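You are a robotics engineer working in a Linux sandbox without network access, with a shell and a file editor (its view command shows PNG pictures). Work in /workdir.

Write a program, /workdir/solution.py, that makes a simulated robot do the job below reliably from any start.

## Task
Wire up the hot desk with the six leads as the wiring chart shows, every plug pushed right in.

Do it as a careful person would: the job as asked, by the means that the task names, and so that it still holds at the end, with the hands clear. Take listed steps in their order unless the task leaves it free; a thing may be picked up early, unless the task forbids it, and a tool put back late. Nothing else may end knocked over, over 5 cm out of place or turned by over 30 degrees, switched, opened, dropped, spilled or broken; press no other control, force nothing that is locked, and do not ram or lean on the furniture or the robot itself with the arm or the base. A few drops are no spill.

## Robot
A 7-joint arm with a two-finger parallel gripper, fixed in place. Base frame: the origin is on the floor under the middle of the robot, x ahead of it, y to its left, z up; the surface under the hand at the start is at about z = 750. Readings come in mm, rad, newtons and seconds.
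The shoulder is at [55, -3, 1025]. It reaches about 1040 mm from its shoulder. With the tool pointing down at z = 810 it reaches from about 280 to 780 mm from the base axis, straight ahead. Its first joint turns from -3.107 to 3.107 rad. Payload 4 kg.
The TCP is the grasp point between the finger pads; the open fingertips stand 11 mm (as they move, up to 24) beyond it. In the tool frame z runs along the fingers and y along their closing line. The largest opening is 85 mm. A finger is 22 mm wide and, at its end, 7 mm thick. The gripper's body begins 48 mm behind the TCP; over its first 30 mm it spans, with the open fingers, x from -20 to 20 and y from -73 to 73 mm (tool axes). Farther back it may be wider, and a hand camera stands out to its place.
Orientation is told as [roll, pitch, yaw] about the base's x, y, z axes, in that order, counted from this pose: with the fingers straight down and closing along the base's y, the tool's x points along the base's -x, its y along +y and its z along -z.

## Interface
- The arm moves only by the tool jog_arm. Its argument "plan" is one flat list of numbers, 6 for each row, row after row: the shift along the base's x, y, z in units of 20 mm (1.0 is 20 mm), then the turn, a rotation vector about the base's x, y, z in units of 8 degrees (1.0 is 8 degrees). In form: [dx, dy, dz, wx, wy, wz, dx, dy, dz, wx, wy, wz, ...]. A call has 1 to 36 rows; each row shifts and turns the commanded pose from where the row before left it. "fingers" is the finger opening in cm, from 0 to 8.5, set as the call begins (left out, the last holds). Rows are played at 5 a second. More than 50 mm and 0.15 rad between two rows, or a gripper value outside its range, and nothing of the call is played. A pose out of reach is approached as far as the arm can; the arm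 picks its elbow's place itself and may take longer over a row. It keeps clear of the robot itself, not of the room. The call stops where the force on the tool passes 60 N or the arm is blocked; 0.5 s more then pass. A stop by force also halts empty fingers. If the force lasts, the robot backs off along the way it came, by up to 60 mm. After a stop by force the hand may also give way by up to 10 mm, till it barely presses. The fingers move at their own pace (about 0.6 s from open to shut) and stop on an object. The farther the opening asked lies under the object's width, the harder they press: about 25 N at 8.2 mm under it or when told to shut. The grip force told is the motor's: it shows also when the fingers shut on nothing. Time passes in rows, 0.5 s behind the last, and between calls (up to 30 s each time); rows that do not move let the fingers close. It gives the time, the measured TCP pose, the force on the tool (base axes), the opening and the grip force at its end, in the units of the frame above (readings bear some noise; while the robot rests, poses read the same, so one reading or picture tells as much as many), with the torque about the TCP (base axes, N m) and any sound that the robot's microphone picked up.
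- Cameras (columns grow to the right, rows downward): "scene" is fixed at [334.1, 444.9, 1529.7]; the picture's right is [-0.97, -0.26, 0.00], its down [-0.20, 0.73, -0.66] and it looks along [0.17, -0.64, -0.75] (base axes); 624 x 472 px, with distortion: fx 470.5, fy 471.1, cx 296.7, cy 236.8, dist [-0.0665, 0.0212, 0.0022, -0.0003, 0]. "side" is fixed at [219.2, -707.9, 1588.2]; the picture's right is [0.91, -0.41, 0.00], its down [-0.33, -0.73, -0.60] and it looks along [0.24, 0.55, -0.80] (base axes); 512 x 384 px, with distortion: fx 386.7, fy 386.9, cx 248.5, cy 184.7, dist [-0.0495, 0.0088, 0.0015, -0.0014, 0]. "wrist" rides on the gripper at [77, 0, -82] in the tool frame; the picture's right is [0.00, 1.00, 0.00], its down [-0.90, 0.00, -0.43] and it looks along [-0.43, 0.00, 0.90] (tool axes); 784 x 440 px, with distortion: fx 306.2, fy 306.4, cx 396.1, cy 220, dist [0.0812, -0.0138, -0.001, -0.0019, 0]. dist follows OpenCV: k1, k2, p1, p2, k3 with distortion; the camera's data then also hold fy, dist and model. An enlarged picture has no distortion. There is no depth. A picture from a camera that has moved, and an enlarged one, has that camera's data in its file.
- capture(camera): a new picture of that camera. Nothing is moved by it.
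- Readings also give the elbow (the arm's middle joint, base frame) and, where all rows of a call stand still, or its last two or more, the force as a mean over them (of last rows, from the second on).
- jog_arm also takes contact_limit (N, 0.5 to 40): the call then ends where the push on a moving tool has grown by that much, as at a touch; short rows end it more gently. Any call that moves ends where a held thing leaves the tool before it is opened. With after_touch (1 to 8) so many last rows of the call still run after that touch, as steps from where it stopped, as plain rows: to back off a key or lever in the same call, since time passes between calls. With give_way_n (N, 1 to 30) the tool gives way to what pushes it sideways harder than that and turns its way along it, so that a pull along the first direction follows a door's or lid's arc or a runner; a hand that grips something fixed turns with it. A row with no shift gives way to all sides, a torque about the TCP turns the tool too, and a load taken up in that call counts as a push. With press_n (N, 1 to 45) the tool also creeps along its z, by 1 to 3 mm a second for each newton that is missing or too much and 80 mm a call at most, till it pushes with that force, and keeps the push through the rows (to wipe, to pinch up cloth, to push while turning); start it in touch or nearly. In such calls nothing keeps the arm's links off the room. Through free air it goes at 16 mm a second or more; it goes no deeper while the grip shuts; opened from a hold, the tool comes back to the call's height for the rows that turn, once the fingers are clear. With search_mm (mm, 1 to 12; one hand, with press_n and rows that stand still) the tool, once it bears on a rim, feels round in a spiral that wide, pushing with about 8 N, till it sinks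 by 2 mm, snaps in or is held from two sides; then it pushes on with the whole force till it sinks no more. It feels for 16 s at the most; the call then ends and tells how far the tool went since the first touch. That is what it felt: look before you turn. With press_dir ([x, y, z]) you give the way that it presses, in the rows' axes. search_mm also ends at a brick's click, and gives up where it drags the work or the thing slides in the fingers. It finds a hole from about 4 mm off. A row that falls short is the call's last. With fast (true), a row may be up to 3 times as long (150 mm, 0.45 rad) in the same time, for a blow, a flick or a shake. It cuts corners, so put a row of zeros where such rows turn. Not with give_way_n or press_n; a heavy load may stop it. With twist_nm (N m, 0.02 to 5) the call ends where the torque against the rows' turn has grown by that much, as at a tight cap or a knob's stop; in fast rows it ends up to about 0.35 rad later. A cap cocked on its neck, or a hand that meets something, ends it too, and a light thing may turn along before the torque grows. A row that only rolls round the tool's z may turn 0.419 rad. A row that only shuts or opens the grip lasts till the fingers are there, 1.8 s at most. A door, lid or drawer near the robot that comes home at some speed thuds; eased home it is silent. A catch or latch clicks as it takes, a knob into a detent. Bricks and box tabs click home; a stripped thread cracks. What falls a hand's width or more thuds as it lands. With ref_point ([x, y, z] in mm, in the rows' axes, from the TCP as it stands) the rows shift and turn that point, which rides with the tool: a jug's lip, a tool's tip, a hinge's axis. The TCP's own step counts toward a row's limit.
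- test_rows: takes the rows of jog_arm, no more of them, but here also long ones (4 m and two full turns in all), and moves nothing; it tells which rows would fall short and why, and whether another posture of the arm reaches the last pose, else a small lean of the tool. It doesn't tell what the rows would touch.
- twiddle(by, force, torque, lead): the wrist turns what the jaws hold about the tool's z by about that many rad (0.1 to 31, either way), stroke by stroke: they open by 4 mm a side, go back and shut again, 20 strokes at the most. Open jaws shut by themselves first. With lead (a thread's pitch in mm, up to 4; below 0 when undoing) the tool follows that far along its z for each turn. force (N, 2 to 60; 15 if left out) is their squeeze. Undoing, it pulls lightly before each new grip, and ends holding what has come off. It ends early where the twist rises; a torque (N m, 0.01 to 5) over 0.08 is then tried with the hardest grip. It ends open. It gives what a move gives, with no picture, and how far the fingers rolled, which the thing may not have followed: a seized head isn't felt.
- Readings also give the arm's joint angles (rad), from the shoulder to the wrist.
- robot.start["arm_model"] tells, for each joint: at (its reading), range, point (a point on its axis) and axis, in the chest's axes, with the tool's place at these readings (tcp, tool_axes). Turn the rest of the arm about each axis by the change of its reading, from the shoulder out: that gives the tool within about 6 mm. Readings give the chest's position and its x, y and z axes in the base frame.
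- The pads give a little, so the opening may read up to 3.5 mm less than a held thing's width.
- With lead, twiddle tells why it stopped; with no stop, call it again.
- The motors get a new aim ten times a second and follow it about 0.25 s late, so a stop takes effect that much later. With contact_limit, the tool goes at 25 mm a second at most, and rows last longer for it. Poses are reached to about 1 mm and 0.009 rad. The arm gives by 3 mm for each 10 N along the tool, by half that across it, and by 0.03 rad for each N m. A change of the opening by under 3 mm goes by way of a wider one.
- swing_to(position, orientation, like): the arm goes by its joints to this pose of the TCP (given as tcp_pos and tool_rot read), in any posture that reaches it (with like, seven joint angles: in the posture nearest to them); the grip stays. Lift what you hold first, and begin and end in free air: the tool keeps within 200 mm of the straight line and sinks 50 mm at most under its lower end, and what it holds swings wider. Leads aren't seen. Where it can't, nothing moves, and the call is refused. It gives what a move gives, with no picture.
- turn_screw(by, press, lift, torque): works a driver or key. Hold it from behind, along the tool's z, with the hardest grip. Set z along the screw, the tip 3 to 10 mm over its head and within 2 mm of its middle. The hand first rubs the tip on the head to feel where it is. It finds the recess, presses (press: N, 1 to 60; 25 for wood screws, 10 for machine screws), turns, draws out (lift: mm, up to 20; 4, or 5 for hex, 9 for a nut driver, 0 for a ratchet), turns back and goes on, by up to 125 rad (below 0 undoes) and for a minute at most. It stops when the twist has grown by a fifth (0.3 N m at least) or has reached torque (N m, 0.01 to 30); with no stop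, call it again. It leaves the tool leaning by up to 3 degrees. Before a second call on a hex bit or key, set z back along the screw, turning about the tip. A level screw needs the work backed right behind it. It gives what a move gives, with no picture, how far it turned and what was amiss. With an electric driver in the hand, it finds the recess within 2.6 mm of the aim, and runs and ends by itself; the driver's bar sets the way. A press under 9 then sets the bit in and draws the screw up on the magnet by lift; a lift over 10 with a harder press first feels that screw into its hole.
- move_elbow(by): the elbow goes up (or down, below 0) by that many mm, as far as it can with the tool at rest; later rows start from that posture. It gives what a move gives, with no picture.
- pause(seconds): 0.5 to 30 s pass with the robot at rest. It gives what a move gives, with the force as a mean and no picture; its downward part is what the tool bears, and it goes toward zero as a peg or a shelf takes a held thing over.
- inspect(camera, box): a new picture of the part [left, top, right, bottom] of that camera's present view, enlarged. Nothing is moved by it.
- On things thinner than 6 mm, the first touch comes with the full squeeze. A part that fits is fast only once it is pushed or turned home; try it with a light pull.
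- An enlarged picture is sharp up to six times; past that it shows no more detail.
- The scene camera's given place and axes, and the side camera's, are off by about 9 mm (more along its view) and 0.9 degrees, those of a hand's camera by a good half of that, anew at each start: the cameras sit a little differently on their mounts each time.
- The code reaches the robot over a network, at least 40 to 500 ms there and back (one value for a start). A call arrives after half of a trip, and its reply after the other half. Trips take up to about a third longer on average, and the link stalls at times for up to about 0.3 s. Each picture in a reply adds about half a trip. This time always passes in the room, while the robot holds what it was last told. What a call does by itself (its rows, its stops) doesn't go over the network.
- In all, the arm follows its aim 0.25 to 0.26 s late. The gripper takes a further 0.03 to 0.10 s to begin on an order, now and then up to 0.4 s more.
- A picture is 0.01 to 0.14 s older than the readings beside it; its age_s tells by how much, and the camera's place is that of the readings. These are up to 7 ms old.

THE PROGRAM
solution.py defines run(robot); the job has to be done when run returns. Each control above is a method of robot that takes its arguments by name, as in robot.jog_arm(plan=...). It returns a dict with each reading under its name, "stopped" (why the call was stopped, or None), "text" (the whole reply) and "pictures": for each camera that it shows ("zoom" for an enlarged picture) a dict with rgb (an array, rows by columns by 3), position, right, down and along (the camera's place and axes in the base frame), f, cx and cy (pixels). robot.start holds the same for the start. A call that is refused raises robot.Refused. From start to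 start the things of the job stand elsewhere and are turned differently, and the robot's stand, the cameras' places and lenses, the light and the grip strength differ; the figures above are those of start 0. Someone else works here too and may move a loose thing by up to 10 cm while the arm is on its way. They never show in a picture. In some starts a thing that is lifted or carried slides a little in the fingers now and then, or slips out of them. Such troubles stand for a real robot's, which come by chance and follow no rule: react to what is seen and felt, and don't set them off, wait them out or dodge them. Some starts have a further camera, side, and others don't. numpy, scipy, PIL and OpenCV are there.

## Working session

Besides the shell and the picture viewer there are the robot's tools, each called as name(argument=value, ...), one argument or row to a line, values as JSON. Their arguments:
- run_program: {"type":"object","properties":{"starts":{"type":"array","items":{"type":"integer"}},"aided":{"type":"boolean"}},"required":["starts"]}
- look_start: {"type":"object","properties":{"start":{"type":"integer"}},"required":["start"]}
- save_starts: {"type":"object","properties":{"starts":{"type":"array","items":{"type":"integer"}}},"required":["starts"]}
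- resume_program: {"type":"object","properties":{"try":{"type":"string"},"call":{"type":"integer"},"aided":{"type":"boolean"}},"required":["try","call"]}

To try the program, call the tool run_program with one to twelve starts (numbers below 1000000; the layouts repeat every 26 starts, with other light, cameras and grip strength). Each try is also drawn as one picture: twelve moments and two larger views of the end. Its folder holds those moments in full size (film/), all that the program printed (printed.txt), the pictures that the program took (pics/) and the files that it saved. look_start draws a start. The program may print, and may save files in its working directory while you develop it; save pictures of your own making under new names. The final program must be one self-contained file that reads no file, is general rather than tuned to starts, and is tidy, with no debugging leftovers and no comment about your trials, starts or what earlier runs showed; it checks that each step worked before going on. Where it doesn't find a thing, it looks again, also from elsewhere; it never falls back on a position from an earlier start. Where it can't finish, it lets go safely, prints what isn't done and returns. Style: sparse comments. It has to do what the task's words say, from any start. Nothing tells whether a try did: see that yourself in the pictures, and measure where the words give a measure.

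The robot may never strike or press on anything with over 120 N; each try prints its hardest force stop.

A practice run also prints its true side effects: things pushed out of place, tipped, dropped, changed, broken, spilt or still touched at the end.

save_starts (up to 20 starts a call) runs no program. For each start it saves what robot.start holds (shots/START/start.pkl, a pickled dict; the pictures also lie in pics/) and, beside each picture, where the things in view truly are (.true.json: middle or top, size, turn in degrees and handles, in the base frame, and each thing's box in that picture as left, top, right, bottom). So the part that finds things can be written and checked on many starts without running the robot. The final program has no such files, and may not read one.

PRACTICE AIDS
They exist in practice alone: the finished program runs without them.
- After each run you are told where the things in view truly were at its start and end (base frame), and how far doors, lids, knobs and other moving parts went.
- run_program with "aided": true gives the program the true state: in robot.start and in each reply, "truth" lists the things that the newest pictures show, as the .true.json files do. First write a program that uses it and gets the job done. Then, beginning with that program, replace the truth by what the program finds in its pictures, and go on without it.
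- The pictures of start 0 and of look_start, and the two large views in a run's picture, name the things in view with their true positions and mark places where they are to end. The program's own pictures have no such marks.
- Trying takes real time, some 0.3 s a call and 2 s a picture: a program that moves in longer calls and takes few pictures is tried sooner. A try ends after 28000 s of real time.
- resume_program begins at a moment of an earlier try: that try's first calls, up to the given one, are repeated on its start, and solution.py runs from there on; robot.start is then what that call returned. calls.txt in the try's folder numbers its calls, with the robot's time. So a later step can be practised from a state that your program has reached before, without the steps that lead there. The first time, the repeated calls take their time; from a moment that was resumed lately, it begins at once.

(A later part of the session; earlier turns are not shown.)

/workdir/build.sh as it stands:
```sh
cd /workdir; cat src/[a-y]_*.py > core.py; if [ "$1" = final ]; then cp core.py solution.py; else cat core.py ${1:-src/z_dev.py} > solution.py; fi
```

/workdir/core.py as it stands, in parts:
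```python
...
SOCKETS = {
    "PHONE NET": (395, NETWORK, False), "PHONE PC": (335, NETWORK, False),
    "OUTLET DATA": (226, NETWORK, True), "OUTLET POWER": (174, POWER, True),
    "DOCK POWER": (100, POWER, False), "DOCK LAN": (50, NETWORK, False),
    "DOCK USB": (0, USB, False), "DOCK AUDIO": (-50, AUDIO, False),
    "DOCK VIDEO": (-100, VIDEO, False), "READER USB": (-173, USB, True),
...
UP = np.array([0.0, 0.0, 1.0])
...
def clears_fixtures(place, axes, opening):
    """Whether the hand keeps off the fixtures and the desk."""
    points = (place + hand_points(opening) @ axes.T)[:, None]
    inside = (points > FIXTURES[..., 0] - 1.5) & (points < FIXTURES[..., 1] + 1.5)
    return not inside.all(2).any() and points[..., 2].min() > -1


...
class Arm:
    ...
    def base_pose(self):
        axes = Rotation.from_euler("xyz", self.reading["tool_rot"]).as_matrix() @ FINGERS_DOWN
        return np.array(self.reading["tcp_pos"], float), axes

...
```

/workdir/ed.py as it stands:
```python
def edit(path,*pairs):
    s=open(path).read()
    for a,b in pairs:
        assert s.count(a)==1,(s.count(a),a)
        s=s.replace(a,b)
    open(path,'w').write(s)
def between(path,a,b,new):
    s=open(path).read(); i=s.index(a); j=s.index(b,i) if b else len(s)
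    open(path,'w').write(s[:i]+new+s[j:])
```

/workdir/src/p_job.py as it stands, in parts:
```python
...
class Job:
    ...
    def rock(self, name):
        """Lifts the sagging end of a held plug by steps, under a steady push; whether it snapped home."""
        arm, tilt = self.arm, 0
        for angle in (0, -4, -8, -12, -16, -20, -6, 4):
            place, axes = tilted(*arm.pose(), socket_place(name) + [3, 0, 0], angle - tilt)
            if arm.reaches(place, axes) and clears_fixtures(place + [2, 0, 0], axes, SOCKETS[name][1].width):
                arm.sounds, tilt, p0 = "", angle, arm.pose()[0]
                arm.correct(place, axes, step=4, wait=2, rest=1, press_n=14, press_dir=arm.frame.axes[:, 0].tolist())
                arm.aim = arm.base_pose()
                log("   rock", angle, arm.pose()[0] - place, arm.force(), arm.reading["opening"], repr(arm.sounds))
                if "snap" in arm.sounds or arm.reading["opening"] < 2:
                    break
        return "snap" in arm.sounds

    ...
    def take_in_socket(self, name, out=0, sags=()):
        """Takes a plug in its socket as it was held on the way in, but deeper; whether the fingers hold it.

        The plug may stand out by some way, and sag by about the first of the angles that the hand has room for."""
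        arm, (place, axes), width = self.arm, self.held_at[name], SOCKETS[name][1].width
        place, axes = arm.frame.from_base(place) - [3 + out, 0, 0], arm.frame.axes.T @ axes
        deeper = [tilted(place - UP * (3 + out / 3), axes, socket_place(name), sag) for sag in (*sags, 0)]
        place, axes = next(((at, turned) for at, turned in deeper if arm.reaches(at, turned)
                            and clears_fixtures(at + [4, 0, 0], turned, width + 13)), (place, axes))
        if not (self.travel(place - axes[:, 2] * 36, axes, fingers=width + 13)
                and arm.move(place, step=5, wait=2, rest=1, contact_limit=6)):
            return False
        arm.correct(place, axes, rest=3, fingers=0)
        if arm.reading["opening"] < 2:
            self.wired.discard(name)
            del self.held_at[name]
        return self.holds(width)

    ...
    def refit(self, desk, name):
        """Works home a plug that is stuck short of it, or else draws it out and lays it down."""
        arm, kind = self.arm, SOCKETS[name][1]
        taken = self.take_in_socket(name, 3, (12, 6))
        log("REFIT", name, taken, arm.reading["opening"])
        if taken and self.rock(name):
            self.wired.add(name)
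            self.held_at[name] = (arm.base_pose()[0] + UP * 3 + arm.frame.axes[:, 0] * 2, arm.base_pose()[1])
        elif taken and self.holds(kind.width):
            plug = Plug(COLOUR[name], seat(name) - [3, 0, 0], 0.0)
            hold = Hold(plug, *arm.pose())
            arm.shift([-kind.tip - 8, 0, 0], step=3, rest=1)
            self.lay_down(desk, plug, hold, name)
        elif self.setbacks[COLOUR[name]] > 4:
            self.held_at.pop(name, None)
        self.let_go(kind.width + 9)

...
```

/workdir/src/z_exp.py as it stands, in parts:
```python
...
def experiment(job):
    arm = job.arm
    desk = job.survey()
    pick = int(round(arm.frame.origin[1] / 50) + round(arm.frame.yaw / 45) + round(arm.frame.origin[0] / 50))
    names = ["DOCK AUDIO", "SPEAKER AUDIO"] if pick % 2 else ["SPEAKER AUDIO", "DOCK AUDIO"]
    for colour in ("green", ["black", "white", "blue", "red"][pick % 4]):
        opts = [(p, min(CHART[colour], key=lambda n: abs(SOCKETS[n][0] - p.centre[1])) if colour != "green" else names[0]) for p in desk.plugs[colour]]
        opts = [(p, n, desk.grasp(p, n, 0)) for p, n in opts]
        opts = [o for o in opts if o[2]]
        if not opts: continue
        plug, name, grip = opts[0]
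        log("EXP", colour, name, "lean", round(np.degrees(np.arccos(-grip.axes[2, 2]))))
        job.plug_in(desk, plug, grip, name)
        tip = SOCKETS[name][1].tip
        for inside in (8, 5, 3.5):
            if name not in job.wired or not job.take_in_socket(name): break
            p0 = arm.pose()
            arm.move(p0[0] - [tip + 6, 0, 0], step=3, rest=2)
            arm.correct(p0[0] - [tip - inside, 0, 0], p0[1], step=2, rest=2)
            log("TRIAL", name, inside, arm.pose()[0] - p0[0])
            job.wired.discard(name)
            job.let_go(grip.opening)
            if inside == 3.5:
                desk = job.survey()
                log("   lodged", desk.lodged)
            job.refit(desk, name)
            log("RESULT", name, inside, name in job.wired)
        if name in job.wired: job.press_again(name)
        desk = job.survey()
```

run_program(
  starts=[0,2,3,5,7,14,17,23],
)

```text
start 0: the program ran to its end; ended at 241 s after 106 calls; force stops 0; side effects: none; picture: runs/023_start0/film.png
truly, at the start (base frame, mm): black lead middle [368.0, 60.0, 752.0]; black plug middle [490.0, 22.0, 756.0], turned -122.0 degrees; black plug middle [457.0, -32.0, 756.0], turned -122.0 degrees; blue lead middle [424.0, -58.0, 753.0]; blue plug middle [552.0, -88.0, 756.0], turned -120.0 degrees; blue plug middle [520.0, -144.0, 756.0], turned -120.0 degrees; yellow lead middle [426.0, 177.0, 753.0]; yellow plug middle [551.0, 145.0, 756.0], turned -119.0 degrees; yellow plug middle [521.0, 89.0, 756.0], turned -119.0 degrees; white lead middle [344.0, -503.0, 752.0]; white plug middle [470.0, -477.0, 755.0], turned -93.0 degrees; white plug middle [466.0, -541.0, 755.0], turned -93.0 degrees; green lead middle [402.0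, -219.0, 752.0]; green plug middle [533.0, -222.0, 755.0], turned -105.0 degrees; green plug middle [516.0, -284.0, 755.0], turned -105.0 degrees; red lead middle [393.0, -359.0, 753.0]
truly, at the end (base frame, mm): black lead middle [463.0, 37.0, 761.0]; black plug middle [593.0, -51.0, 792.0], turned -90.0 degrees; black plug middle [457.0, -33.0, 756.0], turned -123.0 degrees; blue lead middle [424.0, -58.0, 753.0]; blue plug middle [552.0, -88.0, 756.0], turned -120.0 degrees; blue plug middle [520.0, -144.0, 756.0], turned -120.0 degrees; yellow lead middle [426.0, 177.0, 753.0]; yellow plug middle [551.0, 145.0, 756.0], turned -119.0 degrees; yellow plug middle [521.0, 89.0, 756.0], turned -120.0 degrees; white lead middle [344.0, -503.0, 752.0]; white plug middle [470.0, -477.0, 755.0], turned -93.0 degrees; white plug middle [466.0, -541.0, 755.0], turned -93.0 degrees; green lead middle [449.0, -410.0, 777.0]; green plug middle [595.0, -478.0, 792.0], turned -89.0 degrees; green plug middle [527.0, -297.0, 755.0], turned 115.0 degrees; red lead middle [393.0, -359.0, 753.0]
[106] wired 2 pulls 0 setbacks 0 out 0 real 385 {'swing_to': 19.6, 'jog_arm': 276.6, 'capture': 40.9} t None

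start 2: the program ran to its end; ended at 262 s after 114 calls; force stops 0; side effects: none; picture: runs/023_start2/film.png
truly, at the start (base frame, mm): black lead middle [180.0, 461.0, 752.0]; black plug middle [245.0, 577.0, 756.0], turned -71.0 degrees; black plug middle [266.0, 517.0, 756.0], turned -71.0 degrees; blue lead middle [268.0, 339.0, 753.0]; blue plug middle [340.0, 447.0, 756.0], turned -48.0 degrees; blue plug middle [383.0, 399.0, 756.0], turned -48.0 degrees; yellow lead middle [96.0, 422.0, 753.0]; yellow plug middle [99.0, 552.0, 756.0], turned -16.0 degrees; yellow plug middle [161.0, 535.0, 756.0], turned -16.0 degrees; white lead middle [571.0, -15.0, 752.0]; white plug middle [615.0, 106.0, 755.0], turned -34.0 degrees; white plug middle [667.0, 69.0, 755.0], turned -34.0 degrees; green lead middle [419.0, 222.0, 752.0]; green plug middle [419.0, 353.0, 755.0], turned -14.0 degrees; green plug middle [481.0, 337.0, 755.0], turned -14.0 degrees; red lead middle [477.0, 112.0, 753.0]
truly, at the end (base frame, mm): black lead middle [180.0, 461.0, 752.0]; black plug middle [245.0, 577.0, 756.0], turned -71.0 degrees; black plug middle [266.0, 517.0, 756.0], turned -71.0 degrees; blue lead middle [268.0, 339.0, 753.0]; blue plug middle [340.0, 447.0, 756.0], turned -48.0 degrees; blue plug middle [383.0, 399.0, 756.0], turned -48.0 degrees; yellow lead middle [96.0, 422.0, 753.0]; yellow plug middle [99.0, 552.0, 756.0], turned -16.0 degrees; yellow plug middle [161.0, 535.0, 756.0], turned -16.0 degrees; white lead middle [571.0, -15.0, 752.0]; white plug middle [615.0, 106.0, 755.0], turned -34.0 degrees; white plug middle [667.0, 69.0, 755.0], turned -34.0 degrees; green lead middle [440.0, 221.0, 753.0]; green plug middle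 [516.0, 306.0, 755.0], turned -50.0 degrees; green plug middle [487.0, 343.0, 755.0], turned -10.0 degrees; red lead middle [484.0, 219.0, 763.0]
[114] wired 1 pulls 0 setbacks 0 out 0 real 401 {'swing_to': 9.5, 'jog_arm': 300.1, 'capture': 41.0} t None

start 3: the program ran to its end; ended at 288 s after 123 calls; force stops 0; side effects: none; picture: runs/023_start3/film.png
truly, at the start (base frame, mm): black lead middle [333.0, 15.0, 752.0]; black plug middle [458.0, -14.0, 756.0], turned -117.0 degrees; black plug middle [429.0, -71.0, 756.0], turned -117.0 degrees; blue lead middle [378.0, -195.0, 753.0]; blue plug middle [501.0, -153.0, 756.0], turned -86.0 degrees; blue plug middle [506.0, -217.0, 756.0], turned -86.0 degrees; yellow lead middle [430.0, 89.0, 753.0]; yellow plug middle [560.0, 96.0, 756.0], turned -101.0 degrees; yellow plug middle [547.0, 33.0, 756.0], turned -101.0 degrees; white lead middle [422.0, -645.0, 752.0]; white plug middle [504.0, -546.0, 755.0], turned -54.0 degrees; white plug middle [541.0, -597.0, 755.0], turned -54.0 degrees; green lead middle [353.0, -303.0, 752.0]; green plug middle [476.0, -258.0, 755.0], turned -84.0 degrees; green plug middle [482.0, -322.0, 755.0], turned -84.0 degrees; red lead middle [360.0, -439.0, 753.0]
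truly, at the end (base frame, mm): black lead middle [333.0, 15.0, 752.0]; black plug middle [458.0, -14.0, 756.0], turned -117.0 degrees; black plug middle [429.0, -71.0, 756.0], turned -117.0 degrees; blue lead middle [378.0, -195.0, 753.0]; blue plug middle [501.0, -153.0, 756.0], turned -86.0 degrees; blue plug middle [506.0, -217.0, 756.0], turned -86.0 degrees; yellow lead middle [430.0, 89.0, 753.0]; yellow plug middle [560.0, 96.0, 756.0], turned -101.0 degrees; yellow plug middle [547.0, 33.0, 756.0], turned -101.0 degrees; white lead middle [422.0, -645.0, 752.0]; white plug middle [504.0, -546.0, 755.0], turned -54.0 degrees; white plug middle [541.0, -597.0, 755.0], turned -54.0 degrees; green lead middle [445.0, -344.0, 759.0]; green plug middle [492.0, -236.0, 755.0], turned -63.0 degrees; green plug middle [595.0, -325.0, 792.0], turned -90.0 degrees; red lead middle [406.0, -415.0, 754.0]
[123] wired 1 pulls 0 setbacks 0 out 1 real 439 {'swing_to': 11.4, 'jog_arm': 322.6, 'capture': 51.9} t None

start 5: the program ran to its end; ended at 227 s after 103 calls; force stops 0; side effects: none; picture: runs/023_start5/film.png
truly, at the start (base frame, mm): black lead middle [379.0, -219.0, 752.0]; black plug middle [505.0, -244.0, 756.0], turned -116.0 degrees; black plug middle [478.0, -302.0, 756.0], turned -116.0 degrees; blue lead middle [264.0, -354.0, 754.0]; blue plug middle [359.0, -409.0, 756.0], turned -113.0 degrees; blue plug middle [334.0, -469.0, 756.0], turned -113.0 degrees; yellow lead middle [497.0, -139.0, 753.0]; yellow plug middle [620.0, -179.0, 756.0], turned -123.0 degrees; yellow plug middle [586.0, -233.0, 756.0], turned -123.0 degrees; white lead middle [-117.0, -599.0, 752.0]; white plug middle [11.0, -609.0, 755.0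], turned -109.0 degrees; white plug middle [-10.0, -669.0, 755.0], turned -109.0 degrees; green lead middle [178.0, -311.0, 752.0]; green plug middle [274.0, -398.0, 755.0], turned -148.0 degrees; green plug middle [225.0, -434.0, 755.0], turned -145.0 degrees; red lead middle [12.0, -422.0, 753.0]
truly, at the end (base frame, mm): black lead middle [360.0, -222.0, 752.0]; black plug middle [505.0, -245.0, 756.0], turned -106.0 degrees; black plug middle [412.0, -341.0, 756.0], turned -135.0 degrees; blue lead middle [264.0, -355.0, 753.0]; blue plug middle [359.0, -409.0, 756.0], turned -113.0 degrees; blue plug middle [334.0, -469.0, 756.0], turned -113.0 degrees; yellow lead middle [497.0, -139.0, 753.0]; yellow plug middle [620.0, -179.0, 756.0], turned -123.0 degrees; yellow plug middle [586.0, -233.0, 756.0], turned -123.0 degrees; white lead middle [-117.0, -599.0, 752.0]; white plug middle [11.0, -609.0, 755.0], turned -109.0 degrees; white plug middle [-10.0, -669.0, 755.0], turned -109.0 degrees; green lead middle [112.0, -514.0, 764.0]; green plug middle [262.0, -413.0, 755.0], turned -78.0 degrees; green plug middle [153.0, -688.0, 792.0], turned -135.0 degrees; red lead middle [12.0, -422.0, 753.0]
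[103] wired 1 pulls 0 setbacks 0 out 0 real 362 {'swing_to': 9.8, 'jog_arm': 262.2, 'capture': 42.3} t None

start 7: the program ran to its end; ended at 206 s after 89 calls; force stops 0; side effects: none; picture: runs/023_start7/film.png
truly, at the start (base frame, mm): black lead middle [413.0, -9.0, 752.0]; black plug middle [519.0, 64.0, 756.0], turned -70.0 degrees; black plug middle [541.0, 4.0, 756.0], turned -70.0 degrees; blue lead middle [354.0, -136.0, 754.0]; blue plug middle [453.0, -44.0, 756.0], turned -58.0 degrees; blue plug middle [475.0, -107.0, 756.0], turned -59.0 degrees; yellow lead middle [427.0, 231.0, 753.0]; yellow plug middle [557.0, 241.0, 756.0], turned -100.0 degrees; yellow plug middle [546.0, 178.0, 756.0], turned -100.0 degrees; white lead middle [398.0, -515.0, 752.0]; white plug middle [513.0, -458.0, 755.0], turned -78.0 degrees; white plug middle [527.0, -520.0, 755.0], turned -78.0 degrees; green lead middle [453.0, -300.0, 755.0]; green plug middle [554.0, -221.0, 755.0], turned -66.0 degrees; green plug middle [580.0, -279.0, 755.0], turned -66.0 degrees; red lead middle [298.0, -207.0, 754.0]
truly, at the end (base frame, mm): black lead middle [453.0, 2.0, 762.0]; black plug middle [593.0, -1.0, 792.0], turned -90.0 degrees; black plug middle [551.0, 3.0, 756.0], turned -68.0 degrees; blue lead middle [354.0, -136.0, 754.0]; blue plug middle [453.0, -44.0, 756.0], turned -58.0 degrees; blue plug middle [475.0, -107.0, 756.0], turned -59.0 degrees; yellow lead middle [427.0, 231.0, 753.0]; yellow plug middle [557.0, 241.0, 756.0], turned -100.0 degrees; yellow plug middle [546.0, 178.0, 756.0], turned -100.0 degrees; white lead middle [398.0, -515.0, 752.0]; white plug middle [513.0, -458.0, 755.0], turned -78.0 degrees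; white plug middle [527.0, -520.0, 755.0], turned -78.0 degrees; green lead middle [483.0, -373.0, 763.0]; green plug middle [595.0, -428.0, 792.0], turned -90.0 degrees; green plug middle [573.0, -286.0, 755.0], turned -52.0 degrees; red lead middle [298.0, -207.0, 754.0]
[89] wired 2 pulls 0 setbacks 0 out 0 real 332 {'swing_to': 13.4, 'jog_arm': 228.0, 'capture': 42.1} t None

start 14: the program ran to its end; ended at 214 s after 100 calls; force stops 0; side effects: none; picture: runs/023_start14/film.png
truly, at the start (base frame, mm): black lead middle [404.0, 138.0, 752.0]; black plug middle [531.0, 139.0, 756.0], turned -105.0 degrees; black plug middle [517.0, 76.0, 756.0], turned -105.0 degrees; blue lead middle [435.0, -106.0, 755.0]; blue plug middle [530.0, -17.0, 756.0], turned -61.0 degrees; blue plug middle [560.0, -73.0, 756.0], turned -61.0 degrees; yellow lead middle [290.0, 219.0, 752.0]; yellow plug middle [419.0, 224.0, 756.0], turned -103.0 degrees; yellow plug middle [406.0, 160.0, 757.0], turned -102.0 degrees; white lead middle [366.0, -515.0, 752.0]; white plug middle [451.0, -419.0, 755.0], turned -56.0 degrees; white plug middle [487.0, -472.0, 755.0], turned -56.0 degrees; green lead middle [389.0, -106.0, 753.0]; green plug middle [515.0, -139.0, 756.0], turned -115.0 degrees; green plug middle [487.0, -190.0, 755.0], turned -113.0 degrees; red lead middle [340.0, -232.0, 753.0]
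truly, at the end (base frame, mm): black lead middle [404.0, 138.0, 752.0]; black plug middle [531.0, 139.0, 756.0], turned -105.0 degrees; black plug middle [517.0, 76.0, 756.0], turned -105.0 degrees; blue lead middle [439.0, -114.0, 755.0]; blue plug middle [530.0, -18.0, 756.0], turned -57.0 degrees; blue plug middle [560.0, -73.0, 756.0], turned -57.0 degrees; yellow lead middle [290.0, 219.0, 752.0]; yellow plug middle [419.0, 224.0, 756.0], turned -103.0 degrees; yellow plug middle [406.0, 160.0, 757.0], turned -102.0 degrees; white lead middle [437.0, -318.0, 761.0]; white plug middle [471.0, -390.0, 755.0], turned -156.0 degrees; white plug middle [592.0, -298.0, 791.0], turned -90.0 degrees; green lead middle [441.0, -135.0, 761.0]; green plug middle [595.0, -175.0, 792.0], turned -90.0 degrees; green plug middle [498.0, -195.0, 755.0], turned -106.0 degrees; red lead middle [342.0, -229.0, 753.0]
[100] wired 2 pulls 0 setbacks 0 out 0 real 361 {'swing_to': 11.7, 'jog_arm': 262.3, 'capture': 39.1} t None

start 17: the program ran to its end; ended at 210 s after 102 calls; force stops 0; side effects: none; picture: runs/023_start17/film.png
truly, at the start (base frame, mm): black lead middle [295.0, -117.0, 752.0]; black plug middle [390.0, -203.0, 756.0], turned -146.0 degrees; black plug middle [337.0, -238.0, 756.0], turned -146.0 degrees; blue lead middle [215.0, -272.0, 753.0]; blue plug middle [339.0, -309.0, 756.0], turned -121.0 degrees; blue plug middle [306.0, -364.0, 756.0], turned -121.0 degrees; yellow lead middle [358.0, -154.0, 754.0]; yellow plug middle [467.0, -224.0, 756.0], turned -137.0 degrees; yellow plug middle [420.0, -268.0, 756.0], turned -137.0 degrees; white lead middle [-149.0, -544.0, 752.0]; white plug middle [-25.0, -579.0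, 755.0], turned -120.0 degrees; white plug middle [-57.0, -634.0, 755.0], turned -120.0 degrees; green lead middle [130.0, -400.0, 752.0]; green plug middle [261.0, -404.0, 755.0], turned -106.0 degrees; green plug middle [243.0, -466.0, 755.0], turned -106.0 degrees; red lead middle [76.0, -473.0, 754.0]
truly, at the end (base frame, mm): black lead middle [295.0, -117.0, 752.0]; black plug middle [390.0, -203.0, 756.0], turned -146.0 degrees; black plug middle [337.0, -238.0, 756.0], turned -146.0 degrees; blue lead middle [215.0, -272.0, 753.0]; blue plug middle [339.0, -309.0, 756.0], turned -121.0 degrees; blue plug middle [306.0, -364.0, 756.0], turned -121.0 degrees; yellow lead middle [358.0, -154.0, 754.0]; yellow plug middle [467.0, -224.0, 756.0], turned -137.0 degrees; yellow plug middle [420.0, -268.0, 756.0], turned -137.0 degrees; white lead middle [-149.0, -544.0, 752.0]; white plug middle [-25.0, -579.0, 755.0], turned -120.0 degrees; white plug middle [-57.0, -634.0, 755.0], turned -120.0 degrees; green lead middle [154.0, -407.0, 759.0]; green plug middle [268.0, -405.0, 755.0], turned -118.0 degrees; green plug middle [262.0, -509.0, 792.0], turned -135.0 degrees; red lead middle [65.0, -457.0, 754.0]
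[102] wired 1 pulls 0 setbacks 0 out 0 real 374 {'swing_to': 10.8, 'jog_arm': 277.6, 'capture': 38.8} t None

start 23: the program ran to its end; ended at 183 s after 84 calls; force stops 0; side effects: none; picture: runs/023_start23/film.png
truly, at the start (base frame, mm): black lead middle [269.0, 426.0, 752.0]; black plug middle [368.0, 508.0, 756.0], turned -65.0 degrees; black plug middle [395.0, 450.0, 756.0], turned -65.0 degrees; blue lead middle [376.0, 152.0, 753.0]; blue plug middle [434.0, 268.0, 756.0], turned -41.0 degrees; blue plug middle [483.0, 226.0, 756.0], turned -41.0 degrees; yellow lead middle [146.0, 561.0, 753.0]; yellow plug middle [229.0, 660.0, 756.0], turned -54.0 degrees; yellow plug middle [267.0, 608.0, 756.0], turned -54.0 degrees; white lead middle [620.0, 74.0, 752.0]; white plug middle [720.0, 154.0, 755.0], turned -66.0 degrees; white plug middle [746.0, 96.0, 755.0], turned -66.0 degrees; green lead middle [492.0, 203.0, 754.0]; green plug middle [464.0, 335.0, 755.0], turned -13.0 degrees; green plug middle [526.0, 320.0, 755.0], turned -13.0 degrees; red lead middle [538.0, 148.0, 753.0]
truly, at the end (base frame, mm): black lead middle [300.0, 411.0, 752.0]; black plug middle [369.0, 509.0, 756.0], turned -60.0 degrees; black plug middle [412.0, 481.0, 756.0], turned -45.0 degrees; blue lead middle [376.0, 152.0, 753.0]; blue plug middle [434.0, 268.0, 756.0], turned -41.0 degrees; blue plug middle [483.0, 226.0, 756.0], turned -41.0 degrees; yellow lead middle [146.0, 561.0, 753.0]; yellow plug middle [229.0, 660.0, 756.0], turned -54.0 degrees; yellow plug middle [267.0, 608.0, 756.0], turned -54.0 degrees; white lead middle [620.0, 74.0, 752.0]; white plug middle [720.0, 154.0, 755.0], turned -66.0 degrees; white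 plug middle [746.0, 96.0, 755.0], turned -66.0 degrees; green lead middle [545.0, 168.0, 764.0]; green plug middle [463.0, 334.0, 755.0], turned -10.0 degrees; green plug middle [723.0, 189.0, 792.0], turned -45.0 degrees; red lead middle [538.0, 148.0, 753.0]
[84] wired 1 pulls 0 setbacks 0 out 0 real 312 {'swing_to': 9.9, 'jog_arm': 209.7, 'capture': 42.8} t None
```

```bash
cd /workdir && for s in 0 2 3 5 7 14 17 23; do echo == $s; grep -E "EXP|TRIAL|RESULT|rock|REFIT|lodged|LOOSE|CAME|left the" runs/023_start$s/log.txt | sed -E 's/ +/ /g; s/^\[[0-9]+\] //' | cut -c1-80; done | head -170
```

```text
== 0
EXP green SPEAKER AUDIO lean 20
TRIAL SPEAKER AUDIO 8 [-6.7 -0.1 0.5]
REFIT SPEAKER AUDIO True 10.0
rock 0 [ 6.3 -0.3 0.7] [-6.8 3.1 2.4] 10.0 'snap'
RESULT SPEAKER AUDIO 8 True
EXP black OUTLET POWER lean 15
TRIAL OUTLET POWER 8 [-5.2 -0.2 0.2]
REFIT OUTLET POWER True 11.6
rock 0 [5.7 0. 0.4] [-7.5 -0.3 3.4] 11.6 'snap'
RESULT OUTLET POWER 8 True
TRIAL OUTLET POWER 5 [-6.7 -0.3 0. ]
REFIT OUTLET POWER True 11.6
rock 0 [1.6 0. 0.5] [-11.7 -0.4 5.3] 11.6 ''
rock -4 [ 1. -0.1 0. ] [-13.9 0.4 6.7] 11.6 ''
rock -8 [ 0.2 0. -0.1] [-12.1 0.3 6.9] 11.6 ''
rock -12 [1.1 0.2 0. ] [-12.5 -0.7 6. ] 11.6 ''
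rock -16 [ 4.1 -0.2 0.4] [-10.6 0.5 6.5] 11.6 'snap'
RESULT OUTLET POWER 5 True
== 2
EXP green DOCK AUDIO lean 15
TRIAL DOCK AUDIO 8 [-7. 0.2 0. ]
REFIT DOCK AUDIO True 10.1
rock 0 [2.1 0.1 0.2] [-11.3 1.1 6.5] 10.1 ''
rock -4 [ 3.9 -0.1 -0. ] [-8.4 0.5 6.6] 10.1 'snap'
RESULT DOCK AUDIO 8 True
TRIAL DOCK AUDIO 5 [-10. 0. 0.2]
REFIT DOCK AUDIO True 9.6
rock 0 [ 4.4 -0. 0.7] [-9.2 1.2 3.2] 9.6 ''
RESULT DOCK AUDIO 5 False
EXP red DOCK VIDEO lean 15
TRIAL DOCK VIDEO 8 [-4.8 -0.3 0.3]
REFIT DOCK VIDEO True 20.4
rock 0 [5.5 0.3 0.3] [-8. -0.4 1.3] 20.4 'snap'
RESULT DOCK VIDEO 8 True
TRIAL DOCK VIDEO 5 [-6.2 -0.2 0. ]
REFIT DOCK VIDEO True 20.3
rock 0 [ 2.5 -0.4 0.2] [-11.1 1.7 5.5] 20.3 ''
rock -4 [0.7 0.4 0.2] [-11.5 1. 7.2] 20.3 ''
rock -12 [3.8 0.2 0.1] [-11.5 0.4 6.9] 20.3 'snap'
RESULT DOCK VIDEO 5 True
== 3
EXP green DOCK AUDIO lean 15
TRIAL DOCK AUDIO 8 [-6.7 0.1 -0.3]
REFIT DOCK AUDIO True 9.9
rock 0 [6.7 0. 0.4] [-7.7 3.7 4.7] 9.6 'snap'
RESULT DOCK AUDIO 8 True
EXP red DOCK VIDEO lean 15
TRIAL DOCK VIDEO 8 [-5.2 -0.3 0.2]
REFIT DOCK VIDEO True 20.9
rock 0 [ 4.3 0.1 -0.1] [-9. 3.6 2.1] 20.5 'snap'
RESULT DOCK VIDEO 8 True
TRIAL DOCK VIDEO 5 [-6.7 -0.3 -0.1]
REFIT DOCK VIDEO True 20.6
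rock 0 [2.3 0. 0.2] [-10.7 2.2 0.1] 20.6 ''
rock -4 [1.3 0. 0.4] [-12.7 2. 0.3] 20.6 ''
rock -8 [2.7 0.4 0.3] [-9.5 2.4 0.2] 20.6 'snap'
RESULT DOCK VIDEO 5 True
TRIAL DOCK VIDEO 3.5 [-6.6 0.6 0. ]
CAME OUT set() LODGED ['DOCK VIDEO']
lodged ['DOCK VIDEO']
REFIT DOCK VIDEO True 20.4
rock 0 [ 3.2 -0.2 0.5] [-11.2 3.8 6.1] 20.4 ''
rock -8 [2.9 0. 0.1] [-10. 2.7 5.9] 20.4 ''
RESULT DOCK VIDEO 3.5 False
== 5
EXP green SPEAKER AUDIO lean 20
TRIAL SPEAKER AUDIO 8 [-7.8 0. -0.5]
REFIT SPEAKER AUDIO True 9.9
rock 0 [ 3.3 -0.1 0.1] [-10.3 4.4 2.8] 9.9 ''
rock -4 [4.5 0.1 0.2] [-12.2 4.8 3.2] 9.9 'snap'
RESULT SPEAKER AUDIO 8 True
EXP black OUTLET POWER lean 15
TRIAL OUTLET POWER 8 [-5.2 0.1 -0.3]
REFIT OUTLET POWER True 11.2
rock 0 [ 5. -0.1 0.1] [-8.2 1. 3.1] 11.2 'snap'
RESULT OUTLET POWER 8 True
TRIAL OUTLET POWER 5 [-7.3 -0.2 0.1]
REFIT OUTLET POWER True 11.4
rock 0 [ 0.8 -0.1 0.1] [-11.1 -1.6 3.5] 11.4 ''
rock -4 [ 0.9 -0.1 -0.9] [-11.6 -1.1 1.9] 11.4 ''
rock -8 [ 1.2 0.2 -1.1] [-12.7 -1.6 1.2] 11.1 ''
rock -12 [ 0.3 -0.1 -0.2] [-12. -0.2 0.7] 11.1 ''
rock -16 [ 0.7 0.1 -0.1] [-12.5 -1.8 1.4] 11.1 ''
rock -20 [ 0.8 -0.3 0.3] [-10.8 -0.3 1.3] 11.1 ''
RESULT OUTLET POWER 5 False
== 7
EXP green SPEAKER AUDIO lean 20
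TRIAL SPEAKER AUDIO 8 [-6.8 -0.2 0.1]
REFIT SPEAKER AUDIO True 9.8
rock 0 [ 2.2 -0.2 -0.1] [-10.5 6.4 5. ] 9.8 ''
rock -4 [4.9 0.2 0.3] [-8.6 6.3 4.6] 9.8 'snap'
RESULT SPEAKER AUDIO 8 True
EXP black OUTLET POWER lean 15
TRIAL OUTLET POWER 8 [-4.8 0.3 0. ]
REFIT OUTLET POWER True 11.1
rock 0 [5.1 0.1 0.2] [-7.9 -1.5 3.2] 11.1 'snap'
RESULT OUTLET POWER 8 True
== 14
EXP green DOCK AUDIO lean 15
TRIAL DOCK AUDIO 8 [-8.8 0.1 0.1]
REFIT DOCK AUDIO True 10.3
rock 0 [3.8 0. 0.3] [-9. -0. 3.7] 10.3 ''
rock -4 [ 4.6 -0.1 0.3] [-9.2 -0. 3.5] 10.3 'snap'
RESULT DOCK AUDIO 8 True
EXP white READER USB lean 20
TRIAL READER USB 8 [-5. 0.1 0. ]
REFIT READER USB True 16.0
rock 0 [ 5.1 -0.2 -0.2] [-8.2 3. 5.4] 16.0 'snap'
RESULT READER USB 8 True
TRIAL READER USB 5 [-6.2 0.5 0. ]
REFIT READER USB True 16.2
rock 0 [ 4.4 -0.5 0. ] [-8.6 2.2 0.1] 16.2 ''
rock -8 [ 3.5 -0.2 0.4] [-13.6 3.1 1.7] 16.2 'snap'
RESULT READER USB 5 True
== 17
EXP green DOCK AUDIO lean 15
TRIAL DOCK AUDIO 8 [-7.2 -0.1 0.1]
REFIT DOCK AUDIO True 10.0
rock 0 [3.1 0.1 0.4] [-10.6 1.2 4. ] 10.0 ''
rock -4 [4.4 0. 0.1] [-10.4 1.6 4.6] 10.0 'snap'
RESULT DOCK AUDIO 8 True
EXP red DOCK VIDEO lean 15
TRIAL DOCK VIDEO 8 [-4.9 -0.2 0.4]
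REFIT DOCK VIDEO True 20.2
rock 0 [5.2 0.1 0.2] [-8.6 0.1 4.7] 20.2 'snap'
RESULT DOCK VIDEO 8 True
TRIAL DOCK VIDEO 5 [-6.2 0.1 0.1]
REFIT DOCK VIDEO True 20.6
rock 0 [ 2.5 -0.3 0.3] [-10.6 2.1 4.1] 20.6 ''
rock -4 [ 0.6 0.1 -0.1] [-11.5 1.6 7. ] 20.6 ''
rock -8 [ 1.8 -0.1 0.3] [-11.5 1.8 5.2] 20.6 ''
RESULT DOCK VIDEO 5 False
== 23
EXP green SPEAKER AUDIO lean 20
TRIAL SPEAKER AUDIO 8 [-7.4 0.3 -0.2]
REFIT SPEAKER AUDIO True 9.9
rock 0 [ 3.2 -0.1 -0.1] [-10.4 3.5 3.1] 9.9 ''
rock -4 [ 4.1 -0.1 0.3] [-12.2 3.2 3.3] 9.9 'snap'
RESULT SPEAKER AUDIO 8 True
EXP black OUTLET POWER lean 15
TRIAL OUTLET POWER 8 [-7.9 -0.1 0.5]
REFIT OUTLET POWER False 0.0
RESULT OUTLET POWER 8 False
```

```bash
cd /workdir && for s in 0 7 14; do grep -A7 -m1 "RESULT" runs/023_start$s/log.txt | cut -c1-170; done; grep -A3 "RESULT OUTLET POWER 5" runs/023_start0/log.txt | cut -c1-170
```

```text
[40] RESULT SPEAKER AUDIO 8 True
[42] short: stopped in row 11: the force on the tool changed [ -21.4 -254.8   58.4] [-0.64, 1.04, 0.6, 1.23, 1.91, -1.0, 1.64]
[46] short: stopped in row 7: the force on the tool changed  [ -24.5 -253.8   57. ] [-0.65, 1.04, 0.6, 1.23, 1.91, -1.01, 1.64]
[46] press SPEAKER AUDIO [0.4 0.  0.1] [-0.8  0.3  1.6] 9.8 
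[55] survey 1 black:[(-149,191,-31,0.75),(-115,246,-31,0.73)] blue:[(-54,137,-28,0.87),(-86,82,-28,0.86)] yellow:[(-55,371,-28,0.84),(-86,314,-27,0.84)] white:[(-139,-315
[55] EXP black OUTLET POWER lean 15
[59] take err [-0.4  0.8  0.7] open 11.8 of 12 [0.  0.4 0.4]
[62] push OUTLET POWER (0, 0) at [ 1.6 -0.3 -1.4] [-9.4  1.3  1.1] 'snap'
[40] RESULT SPEAKER AUDIO 8 True
[42] short: stopped in row 11: the force on the tool changed [ -20.5 -254.7   60.9] [-0.52, 0.98, 0.63, 1.36, 1.94, -0.95, 1.6]
[46] short: stopped in row 6: the force on the tool changed  [ -22.2 -252.9   60.4] [-0.52, 0.98, 0.63, 1.35, 1.96, -0.96, 1.59]
[46] press SPEAKER AUDIO [ 0.2 -0.1  0.3] [-0.2 -0.1 -0.2] 10.1 
[55] survey 1 black:[(-87,239,20,0.86),(-65,179,20,0.86)] blue:[(-132,67,31,0.88),(-154,130,31,0.86)] yellow:[(-50,416,-10,0.84),(-60,353,-8,0.84)] white:[(-80,-345,10,0.
[55] EXP black OUTLET POWER lean 15
[59] take err [ 0.5 -0.1 -0.4] open 11.5 of 12 [-0.1 -0.1  0.6]
[62] push OUTLET POWER (0, 0) at [ 0.3  0.5 -0.3] [-13.1   0.7   3.7] 'snap'
[40] RESULT DOCK AUDIO 8 True
[42] short: stopped in row 11: the force on the tool changed [-19.5 -49.4  60.5] [-0.05, 0.72, 0.53, 1.86, 2.0, -0.54, 1.39]
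[46] short: stopped in row 8: the force on the tool changed  [-19.8 -49.8  58.7] [-0.05, 0.73, 0.54, 1.84, 2.03, -0.56, 1.35]
[46] press DOCK AUDIO [1.  0.  0.3] [-1.5  1.1 -0.4] 10.0 
[55] survey 1 black:[(-87,200,-14,0.87),(-73,263,-13,0.82)] blue:[(-76,107,33,0.85),(-45,51,33,0.84)] yellow:[(-188,350,-11,0.79),(-200,286,-10,0.75)] white:[(-118,-346,3
[55] EXP white READER USB lean 20
[59] take err [-0.4 -0.4 -0.6] open 16.0 of 16 [-0.2 -0.1  0.4]
[61] push READER USB (0, 0) at [ 0.8 -0.2 -0. ] [-13.4   1.9   5.3] 'snap'
[91] RESULT OUTLET POWER 5 True
[93] short: stopped in row 9: the force on the tool changed  [-17.4 173.3  76.3] [0.27, 0.68, 0.59, 1.85, 2.29, -0.55, 0.86]
[97] short: stopped in row 7: the force on the tool changed  [-18.  174.1  60.9] [0.27, 0.71, 0.58, 1.85, 2.28, -0.54, 0.86]
[97] press OUTLET POWER [ 0.2  0.  -0.1] [ 0.1 -1.  -0.3] 11.5 
```

```bash
cd /workdir && cat > /tmp/e5.py <<'EOF'
import sys; sys.path.insert(0,'/workdir')
from ed import *
edit('src/p_job.py',
('''            self.held_at[name] = (arm.base_pose()[0] + UP * 3 + arm.frame.axes[:, 0] * 2, arm.base_pose()[1])
''',''),
('take_in_socket(name, 3, (12, 6))','take_in_socket(name, kind.tip - 6, (12, 6))'),
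('clears_fixtures(place + [2, 0, 0], axes, SOCKETS','clears_fixtures(place - [3, 0, 0], axes, SOCKETS'),
('press_n=14','press_n=19'),
('(3 + out / 3)','(3 + out / 4)'),
)
EOF
python3 /tmp/e5.py; sed -i 's/for inside in (8, 5, 3.5):/for inside in (tip - 1, tip - 5, 6, 5):/; s/if inside == 3.5:/if inside == 6:/' src/z_exp.py; bash build.sh src/z_exp.py
```

```text
(no output)
```

run_program(
  starts=[2,3,5,7,14,23],
)

```text
start 2: the program ran to its end; ended at 207 s after 88 calls; force stops 0; side effects: none; picture: runs/024_start2/film.png
truly, at the start (base frame, mm): black lead middle [180.0, 461.0, 752.0]; black plug middle [245.0, 577.0, 756.0], turned -71.0 degrees; black plug middle [266.0, 517.0, 756.0], turned -71.0 degrees; blue lead middle [268.0, 339.0, 753.0]; blue plug middle [340.0, 447.0, 756.0], turned -48.0 degrees; blue plug middle [383.0, 399.0, 756.0], turned -48.0 degrees; yellow lead middle [96.0, 422.0, 753.0]; yellow plug middle [99.0, 552.0, 756.0], turned -16.0 degrees; yellow plug middle [161.0, 535.0, 756.0], turned -16.0 degrees; white lead middle [571.0, -15.0, 752.0]; white plug middle [615.0, 106.0, 755.0], turned -34.0 degrees; white plug middle [667.0, 69.0, 755.0], turned -34.0 degrees; green lead middle [419.0, 222.0, 752.0]; green plug middle [419.0, 353.0, 755.0], turned -14.0 degrees; green plug middle [481.0, 337.0, 755.0], turned -14.0 degrees; red lead middle [477.0, 112.0, 753.0]
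truly, at the end (base frame, mm): black lead middle [180.0, 461.0, 752.0]; black plug middle [245.0, 577.0, 756.0], turned -71.0 degrees; black plug middle [266.0, 517.0, 756.0], turned -71.0 degrees; blue lead middle [268.0, 339.0, 753.0]; blue plug middle [340.0, 447.0, 756.0], turned -48.0 degrees; blue plug middle [383.0, 399.0, 756.0], turned -48.0 degrees; yellow lead middle [96.0, 422.0, 753.0]; yellow plug middle [99.0, 552.0, 756.0], turned -16.0 degrees; yellow plug middle [161.0, 535.0, 756.0], turned -16.0 degrees; white lead middle [571.0, -15.0, 752.0]; white plug middle [615.0, 106.0, 755.0], turned -34.0 degrees; white plug middle [667.0, 69.0, 755.0], turned -34.0 degrees; green lead middle [459.0, 257.0, 760.0]; green plug middle [544.0, 368.0, 792.0], turned -45.0 degrees; green plug middle [488.0, 347.0, 755.0], turned 6.0 degrees; red lead middle [483.0, 219.0, 764.0]
[88] wired 2 pulls 0 setbacks 0 out 0 real 282 {'swing_to': 8.9, 'jog_arm': 204.6, 'capture': 39.4} t None

start 3: the program ran to its end; ended at 222 s after 91 calls; force stops 0; side effects: none; picture: runs/024_start3/film.png
truly, at the start (base frame, mm): black lead middle [333.0, 15.0, 752.0]; black plug middle [458.0, -14.0, 756.0], turned -117.0 degrees; black plug middle [429.0, -71.0, 756.0], turned -117.0 degrees; blue lead middle [378.0, -195.0, 753.0]; blue plug middle [501.0, -153.0, 756.0], turned -86.0 degrees; blue plug middle [506.0, -217.0, 756.0], turned -86.0 degrees; yellow lead middle [430.0, 89.0, 753.0]; yellow plug middle [560.0, 96.0, 756.0], turned -101.0 degrees; yellow plug middle [547.0, 33.0, 756.0], turned -101.0 degrees; white lead middle [422.0, -645.0, 752.0]; white plug middle [504.0, -546.0, 755.0], turned -54.0 degrees; white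 plug middle [541.0, -597.0, 755.0], turned -54.0 degrees; green lead middle [353.0, -303.0, 752.0]; green plug middle [476.0, -258.0, 755.0], turned -84.0 degrees; green plug middle [482.0, -322.0, 755.0], turned -84.0 degrees; red lead middle [360.0, -439.0, 753.0]
truly, at the end (base frame, mm): black lead middle [333.0, 15.0, 752.0]; black plug middle [458.0, -14.0, 756.0], turned -117.0 degrees; black plug middle [429.0, -71.0, 756.0], turned -117.0 degrees; blue lead middle [447.0, -87.0, 763.0]; blue plug middle [594.0, -49.0, 792.0], turned -90.0 degrees; blue plug middle [517.0, -217.0, 756.0], turned -132.0 degrees; yellow lead middle [430.0, 89.0, 753.0]; yellow plug middle [560.0, 96.0, 756.0], turned -101.0 degrees; yellow plug middle [547.0, 33.0, 756.0], turned -101.0 degrees; white lead middle [422.0, -645.0, 752.0]; white plug middle [504.0, -546.0, 755.0], turned -54.0 degrees; white plug middle [541.0, -597.0, 755.0], turned -54.0 degrees; green lead middle [442.0, -465.0, 774.0]; green plug middle [595.0, -528.0, 792.0], turned -90.0 degrees; green plug middle [501.0, -334.0, 755.0], turned 126.0 degrees; red lead middle [360.0, -439.0, 753.0]
[91] wired 2 pulls 0 setbacks 0 out 0 real 323 {'swing_to': 9.2, 'jog_arm': 240.5, 'capture': 38.9} t None

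start 5: the program ran to its end; ended at 201 s after 88 calls; force stops 0; side effects: none; picture: runs/024_start5/film.png
truly, at the start (base frame, mm): black lead middle [379.0, -219.0, 752.0]; black plug middle [505.0, -244.0, 756.0], turned -116.0 degrees; black plug middle [478.0, -302.0, 756.0], turned -116.0 degrees; blue lead middle [264.0, -354.0, 754.0]; blue plug middle [359.0, -409.0, 756.0], turned -113.0 degrees; blue plug middle [334.0, -469.0, 756.0], turned -113.0 degrees; yellow lead middle [497.0, -139.0, 753.0]; yellow plug middle [620.0, -179.0, 756.0], turned -123.0 degrees; yellow plug middle [586.0, -233.0, 756.0], turned -123.0 degrees; white lead middle [-117.0, -599.0, 752.0]; white plug middle [11.0, -609.0, 755.0], turned -109.0 degrees; white plug middle [-10.0, -669.0, 755.0], turned -109.0 degrees; green lead middle [178.0, -311.0, 752.0]; green plug middle [274.0, -398.0, 755.0], turned -148.0 degrees; green plug middle [225.0, -434.0, 755.0], turned -145.0 degrees; red lead middle [12.0, -422.0, 753.0]
truly, at the end (base frame, mm): black lead middle [373.0, -261.0, 761.0]; black plug middle [506.0, -244.0, 756.0], turned -110.0 degrees; black plug middle [454.0, -384.0, 792.0], turned -135.0 degrees; blue lead middle [264.0, -355.0, 753.0]; blue plug middle [359.0, -409.0, 756.0], turned -113.0 degrees; blue plug middle [334.0, -469.0, 756.0], turned -113.0 degrees; yellow lead middle [497.0, -139.0, 753.0]; yellow plug middle [620.0, -179.0, 756.0], turned -123.0 degrees; yellow plug middle [586.0, -233.0, 756.0], turned -123.0 degrees; white lead middle [-117.0, -599.0, 752.0]; white plug middle [11.0, -609.0, 755.0], turned -109.0 degrees; white plug middle [-10.0, -669.0, 755.0], turned -109.0 degrees; green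 lead middle [112.0, -514.0, 764.0]; green plug middle [262.0, -413.0, 755.0], turned -78.0 degrees; green plug middle [153.0, -688.0, 792.0], turned -135.0 degrees; red lead middle [12.0, -422.0, 753.0]
[88] wired 2 pulls 0 setbacks 0 out 0 real 304 {'swing_to': 9.4, 'jog_arm': 214.7, 'capture': 37.0} t None

start 7: the program ran to its end; ended at 203 s after 88 calls; force stops 0; side effects: none; picture: runs/024_start7/film.png
truly, at the start (base frame, mm): black lead middle [413.0, -9.0, 752.0]; black plug middle [519.0, 64.0, 756.0], turned -70.0 degrees; black plug middle [541.0, 4.0, 756.0], turned -70.0 degrees; blue lead middle [354.0, -136.0, 754.0]; blue plug middle [453.0, -44.0, 756.0], turned -58.0 degrees; blue plug middle [475.0, -107.0, 756.0], turned -59.0 degrees; yellow lead middle [427.0, 231.0, 753.0]; yellow plug middle [557.0, 241.0, 756.0], turned -100.0 degrees; yellow plug middle [546.0, 178.0, 756.0], turned -100.0 degrees; white lead middle [398.0, -515.0, 752.0]; white plug middle [513.0, -458.0, 755.0], turned -78.0 degrees; white plug middle [527.0, -520.0, 755.0], turned -78.0 degrees; green lead middle [453.0, -300.0, 755.0]; green plug middle [554.0, -221.0, 755.0], turned -66.0 degrees; green plug middle [580.0, -279.0, 755.0], turned -66.0 degrees; red lead middle [298.0, -207.0, 754.0]
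truly, at the end (base frame, mm): black lead middle [447.0, -11.0, 763.0]; black plug middle [524.0, 70.0, 756.0], turned -73.0 degrees; black plug middle [593.0, -1.0, 792.0], turned -90.0 degrees; blue lead middle [354.0, -136.0, 754.0]; blue plug middle [453.0, -44.0, 756.0], turned -58.0 degrees; blue plug middle [475.0, -107.0, 756.0], turned -59.0 degrees; yellow lead middle [427.0, 231.0, 753.0]; yellow plug middle [557.0, 241.0, 756.0], turned -100.0 degrees; yellow plug middle [546.0, 178.0, 756.0], turned -100.0 degrees; white lead middle [398.0, -515.0, 752.0]; white plug middle [513.0, -458.0, 755.0], turned -78.0 degrees; white plug middle [527.0, -520.0, 755.0], turned -78.0 degrees; green lead middle [483.0, -373.0, 762.0]; green plug middle [595.0, -428.0, 792.0], turned -90.0 degrees; green plug middle [573.0, -286.0, 755.0], turned -52.0 degrees; red lead middle [298.0, -207.0, 754.0]
[88] wired 2 pulls 0 setbacks 0 out 0 real 284 {'swing_to': 11.1, 'jog_arm': 206.0, 'capture': 37.6} t None

start 14: the program ran to its end; ended at 188 s after 89 calls; force stops 0; side effects: none; picture: runs/024_start14/film.png
truly, at the start (base frame, mm): black lead middle [404.0, 138.0, 752.0]; black plug middle [531.0, 139.0, 756.0], turned -105.0 degrees; black plug middle [517.0, 76.0, 756.0], turned -105.0 degrees; blue lead middle [435.0, -106.0, 755.0]; blue plug middle [530.0, -17.0, 756.0], turned -61.0 degrees; blue plug middle [560.0, -73.0, 756.0], turned -61.0 degrees; yellow lead middle [290.0, 219.0, 752.0]; yellow plug middle [419.0, 224.0, 756.0], turned -103.0 degrees; yellow plug middle [406.0, 160.0, 757.0], turned -102.0 degrees; white lead middle [366.0, -515.0, 752.0]; white plug middle [451.0, -419.0, 755.0], turned -56.0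 degrees; white plug middle [487.0, -472.0, 755.0], turned -56.0 degrees; green lead middle [389.0, -106.0, 753.0]; green plug middle [515.0, -139.0, 756.0], turned -115.0 degrees; green plug middle [487.0, -190.0, 755.0], turned -113.0 degrees; red lead middle [340.0, -232.0, 753.0]
truly, at the end (base frame, mm): black lead middle [404.0, 138.0, 752.0]; black plug middle [531.0, 139.0, 756.0], turned -105.0 degrees; black plug middle [517.0, 76.0, 756.0], turned -105.0 degrees; blue lead middle [437.0, -111.0, 755.0]; blue plug middle [530.0, -17.0, 756.0], turned -59.0 degrees; blue plug middle [560.0, -73.0, 756.0], turned -59.0 degrees; yellow lead middle [290.0, 219.0, 752.0]; yellow plug middle [419.0, 224.0, 756.0], turned -103.0 degrees; yellow plug middle [406.0, 160.0, 757.0], turned -102.0 degrees; white lead middle [437.0, -319.0, 762.0]; white plug middle [470.0, -390.0, 755.0], turned -156.0 degrees; white plug middle [592.0, -298.0, 792.0], turned -90.0 degrees; green lead middle [441.0, -131.0, 760.0]; green plug middle [595.0, -175.0, 792.0], turned -90.0 degrees; green plug middle [492.0, -193.0, 755.0], turned -109.0 degrees; red lead middle [342.0, -229.0, 753.0]
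[89] wired 2 pulls 0 setbacks 0 out 0 real 295 {'swing_to': 8.4, 'jog_arm': 212.1, 'capture': 35.6} t None

start 23: the program ran to its end; ended at 194 s after 88 calls; force stops 0; side effects: none; picture: runs/024_start23/film.png
truly, at the start (base frame, mm): black lead middle [269.0, 426.0, 752.0]; black plug middle [368.0, 508.0, 756.0], turned -65.0 degrees; black plug middle [395.0, 450.0, 756.0], turned -65.0 degrees; blue lead middle [376.0, 152.0, 753.0]; blue plug middle [434.0, 268.0, 756.0], turned -41.0 degrees; blue plug middle [483.0, 226.0, 756.0], turned -41.0 degrees; yellow lead middle [146.0, 561.0, 753.0]; yellow plug middle [229.0, 660.0, 756.0], turned -54.0 degrees; yellow plug middle [267.0, 608.0, 756.0], turned -54.0 degrees; white lead middle [620.0, 74.0, 752.0]; white plug middle [720.0, 154.0, 755.0], turned -66.0 degrees; white plug middle [746.0, 96.0, 755.0], turned -66.0 degrees; green lead middle [492.0, 203.0, 754.0]; green plug middle [464.0, 335.0, 755.0], turned -13.0 degrees; green plug middle [526.0, 320.0, 755.0], turned -13.0 degrees; red lead middle [538.0, 148.0, 753.0]
truly, at the end (base frame, mm): black lead middle [306.0, 415.0, 761.0]; black plug middle [369.0, 509.0, 756.0], turned -60.0 degrees; black plug middle [420.0, 489.0, 792.0], turned -45.0 degrees; blue lead middle [376.0, 152.0, 753.0]; blue plug middle [434.0, 268.0, 756.0], turned -41.0 degrees; blue plug middle [483.0, 226.0, 756.0], turned -41.0 degrees; yellow lead middle [146.0, 561.0, 753.0]; yellow plug middle [229.0, 660.0, 756.0], turned -54.0 degrees; yellow plug middle [267.0, 608.0, 756.0], turned -54.0 degrees; white lead middle [620.0, 74.0, 752.0]; white plug middle [720.0, 154.0, 755.0], turned -66.0 degrees; white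 plug middle [746.0, 96.0, 755.0], turned -66.0 degrees; green lead middle [544.0, 169.0, 765.0]; green plug middle [462.0, 334.0, 755.0], turned -10.0 degrees; green plug middle [723.0, 189.0, 792.0], turned -45.0 degrees; red lead middle [538.0, 148.0, 753.0]
[88] wired 2 pulls 0 setbacks 0 out 0 real 300 {'swing_to': 8.2, 'jog_arm': 211.0, 'capture': 37.4} t None
```

```bash
cd /workdir && for s in 2 3 5 7 14 23; do echo; echo -n "== $s"; grep -E "EXP|TRIAL|RESULT|rock|REFIT|lodged|LOOSE|left the" runs/024_start$s/log.txt | sed -E 's/ +/ /g; s/^\[[0-9]+\] //' | awk '/^EXP/{printf "\n%s",$0} /^TRIAL/{printf "\n   %s %s %s:",$4,$5,$6} /^REFIT/{printf " take %s %s",$4,$5} /^rock/{printf " r%s",$2} /^RESULT/{printf " => %s",$5} /^lodged|LOOSE|left the/{printf " {%s}",$0}'; done
```

```text
== 2
EXP green DOCK AUDIO lean 15
   13 [-4.5 0.1: take True 9.8 r0 => True
EXP red DOCK VIDEO lean 15
   8 [-5.2 -0.2: take True 20.2 r0 => True
== 3
EXP green SPEAKER AUDIO lean 20
   13 [-5.6 0.3: take True 9.8 r0 => True
EXP blue OUTLET DATA lean 15
   12 [-4.8 0.4: take True 14.4 r0 => True
== 5
EXP green SPEAKER AUDIO lean 20
   13 [-5.2 -0.5: take True 10.0 r0 => True
EXP black OUTLET POWER lean 15
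   9 [-4.6 -0.1: take True 11.2 r0 => True
== 7
EXP green SPEAKER AUDIO lean 20
   13 [-5. -0.4: take True 9.9 r0 => True
EXP black OUTLET POWER lean 15
   9 [-4.1 0.2: take True 11.3 r0 => True
== 14
EXP green DOCK AUDIO lean 15
   13 [-4.6 -0.4: take True 9.6 r0 => True
EXP white READER USB lean 20
   8 [-4.5 -0.: take True 15.9 r0 => True
== 23
EXP green SPEAKER AUDIO lean 20
   13 [-5.1 -0.3: take True 9.7 r0 => True
EXP black OUTLET POWER lean 15
   9 [-4.9 -0.1: take True 11.3 r0 => True
```

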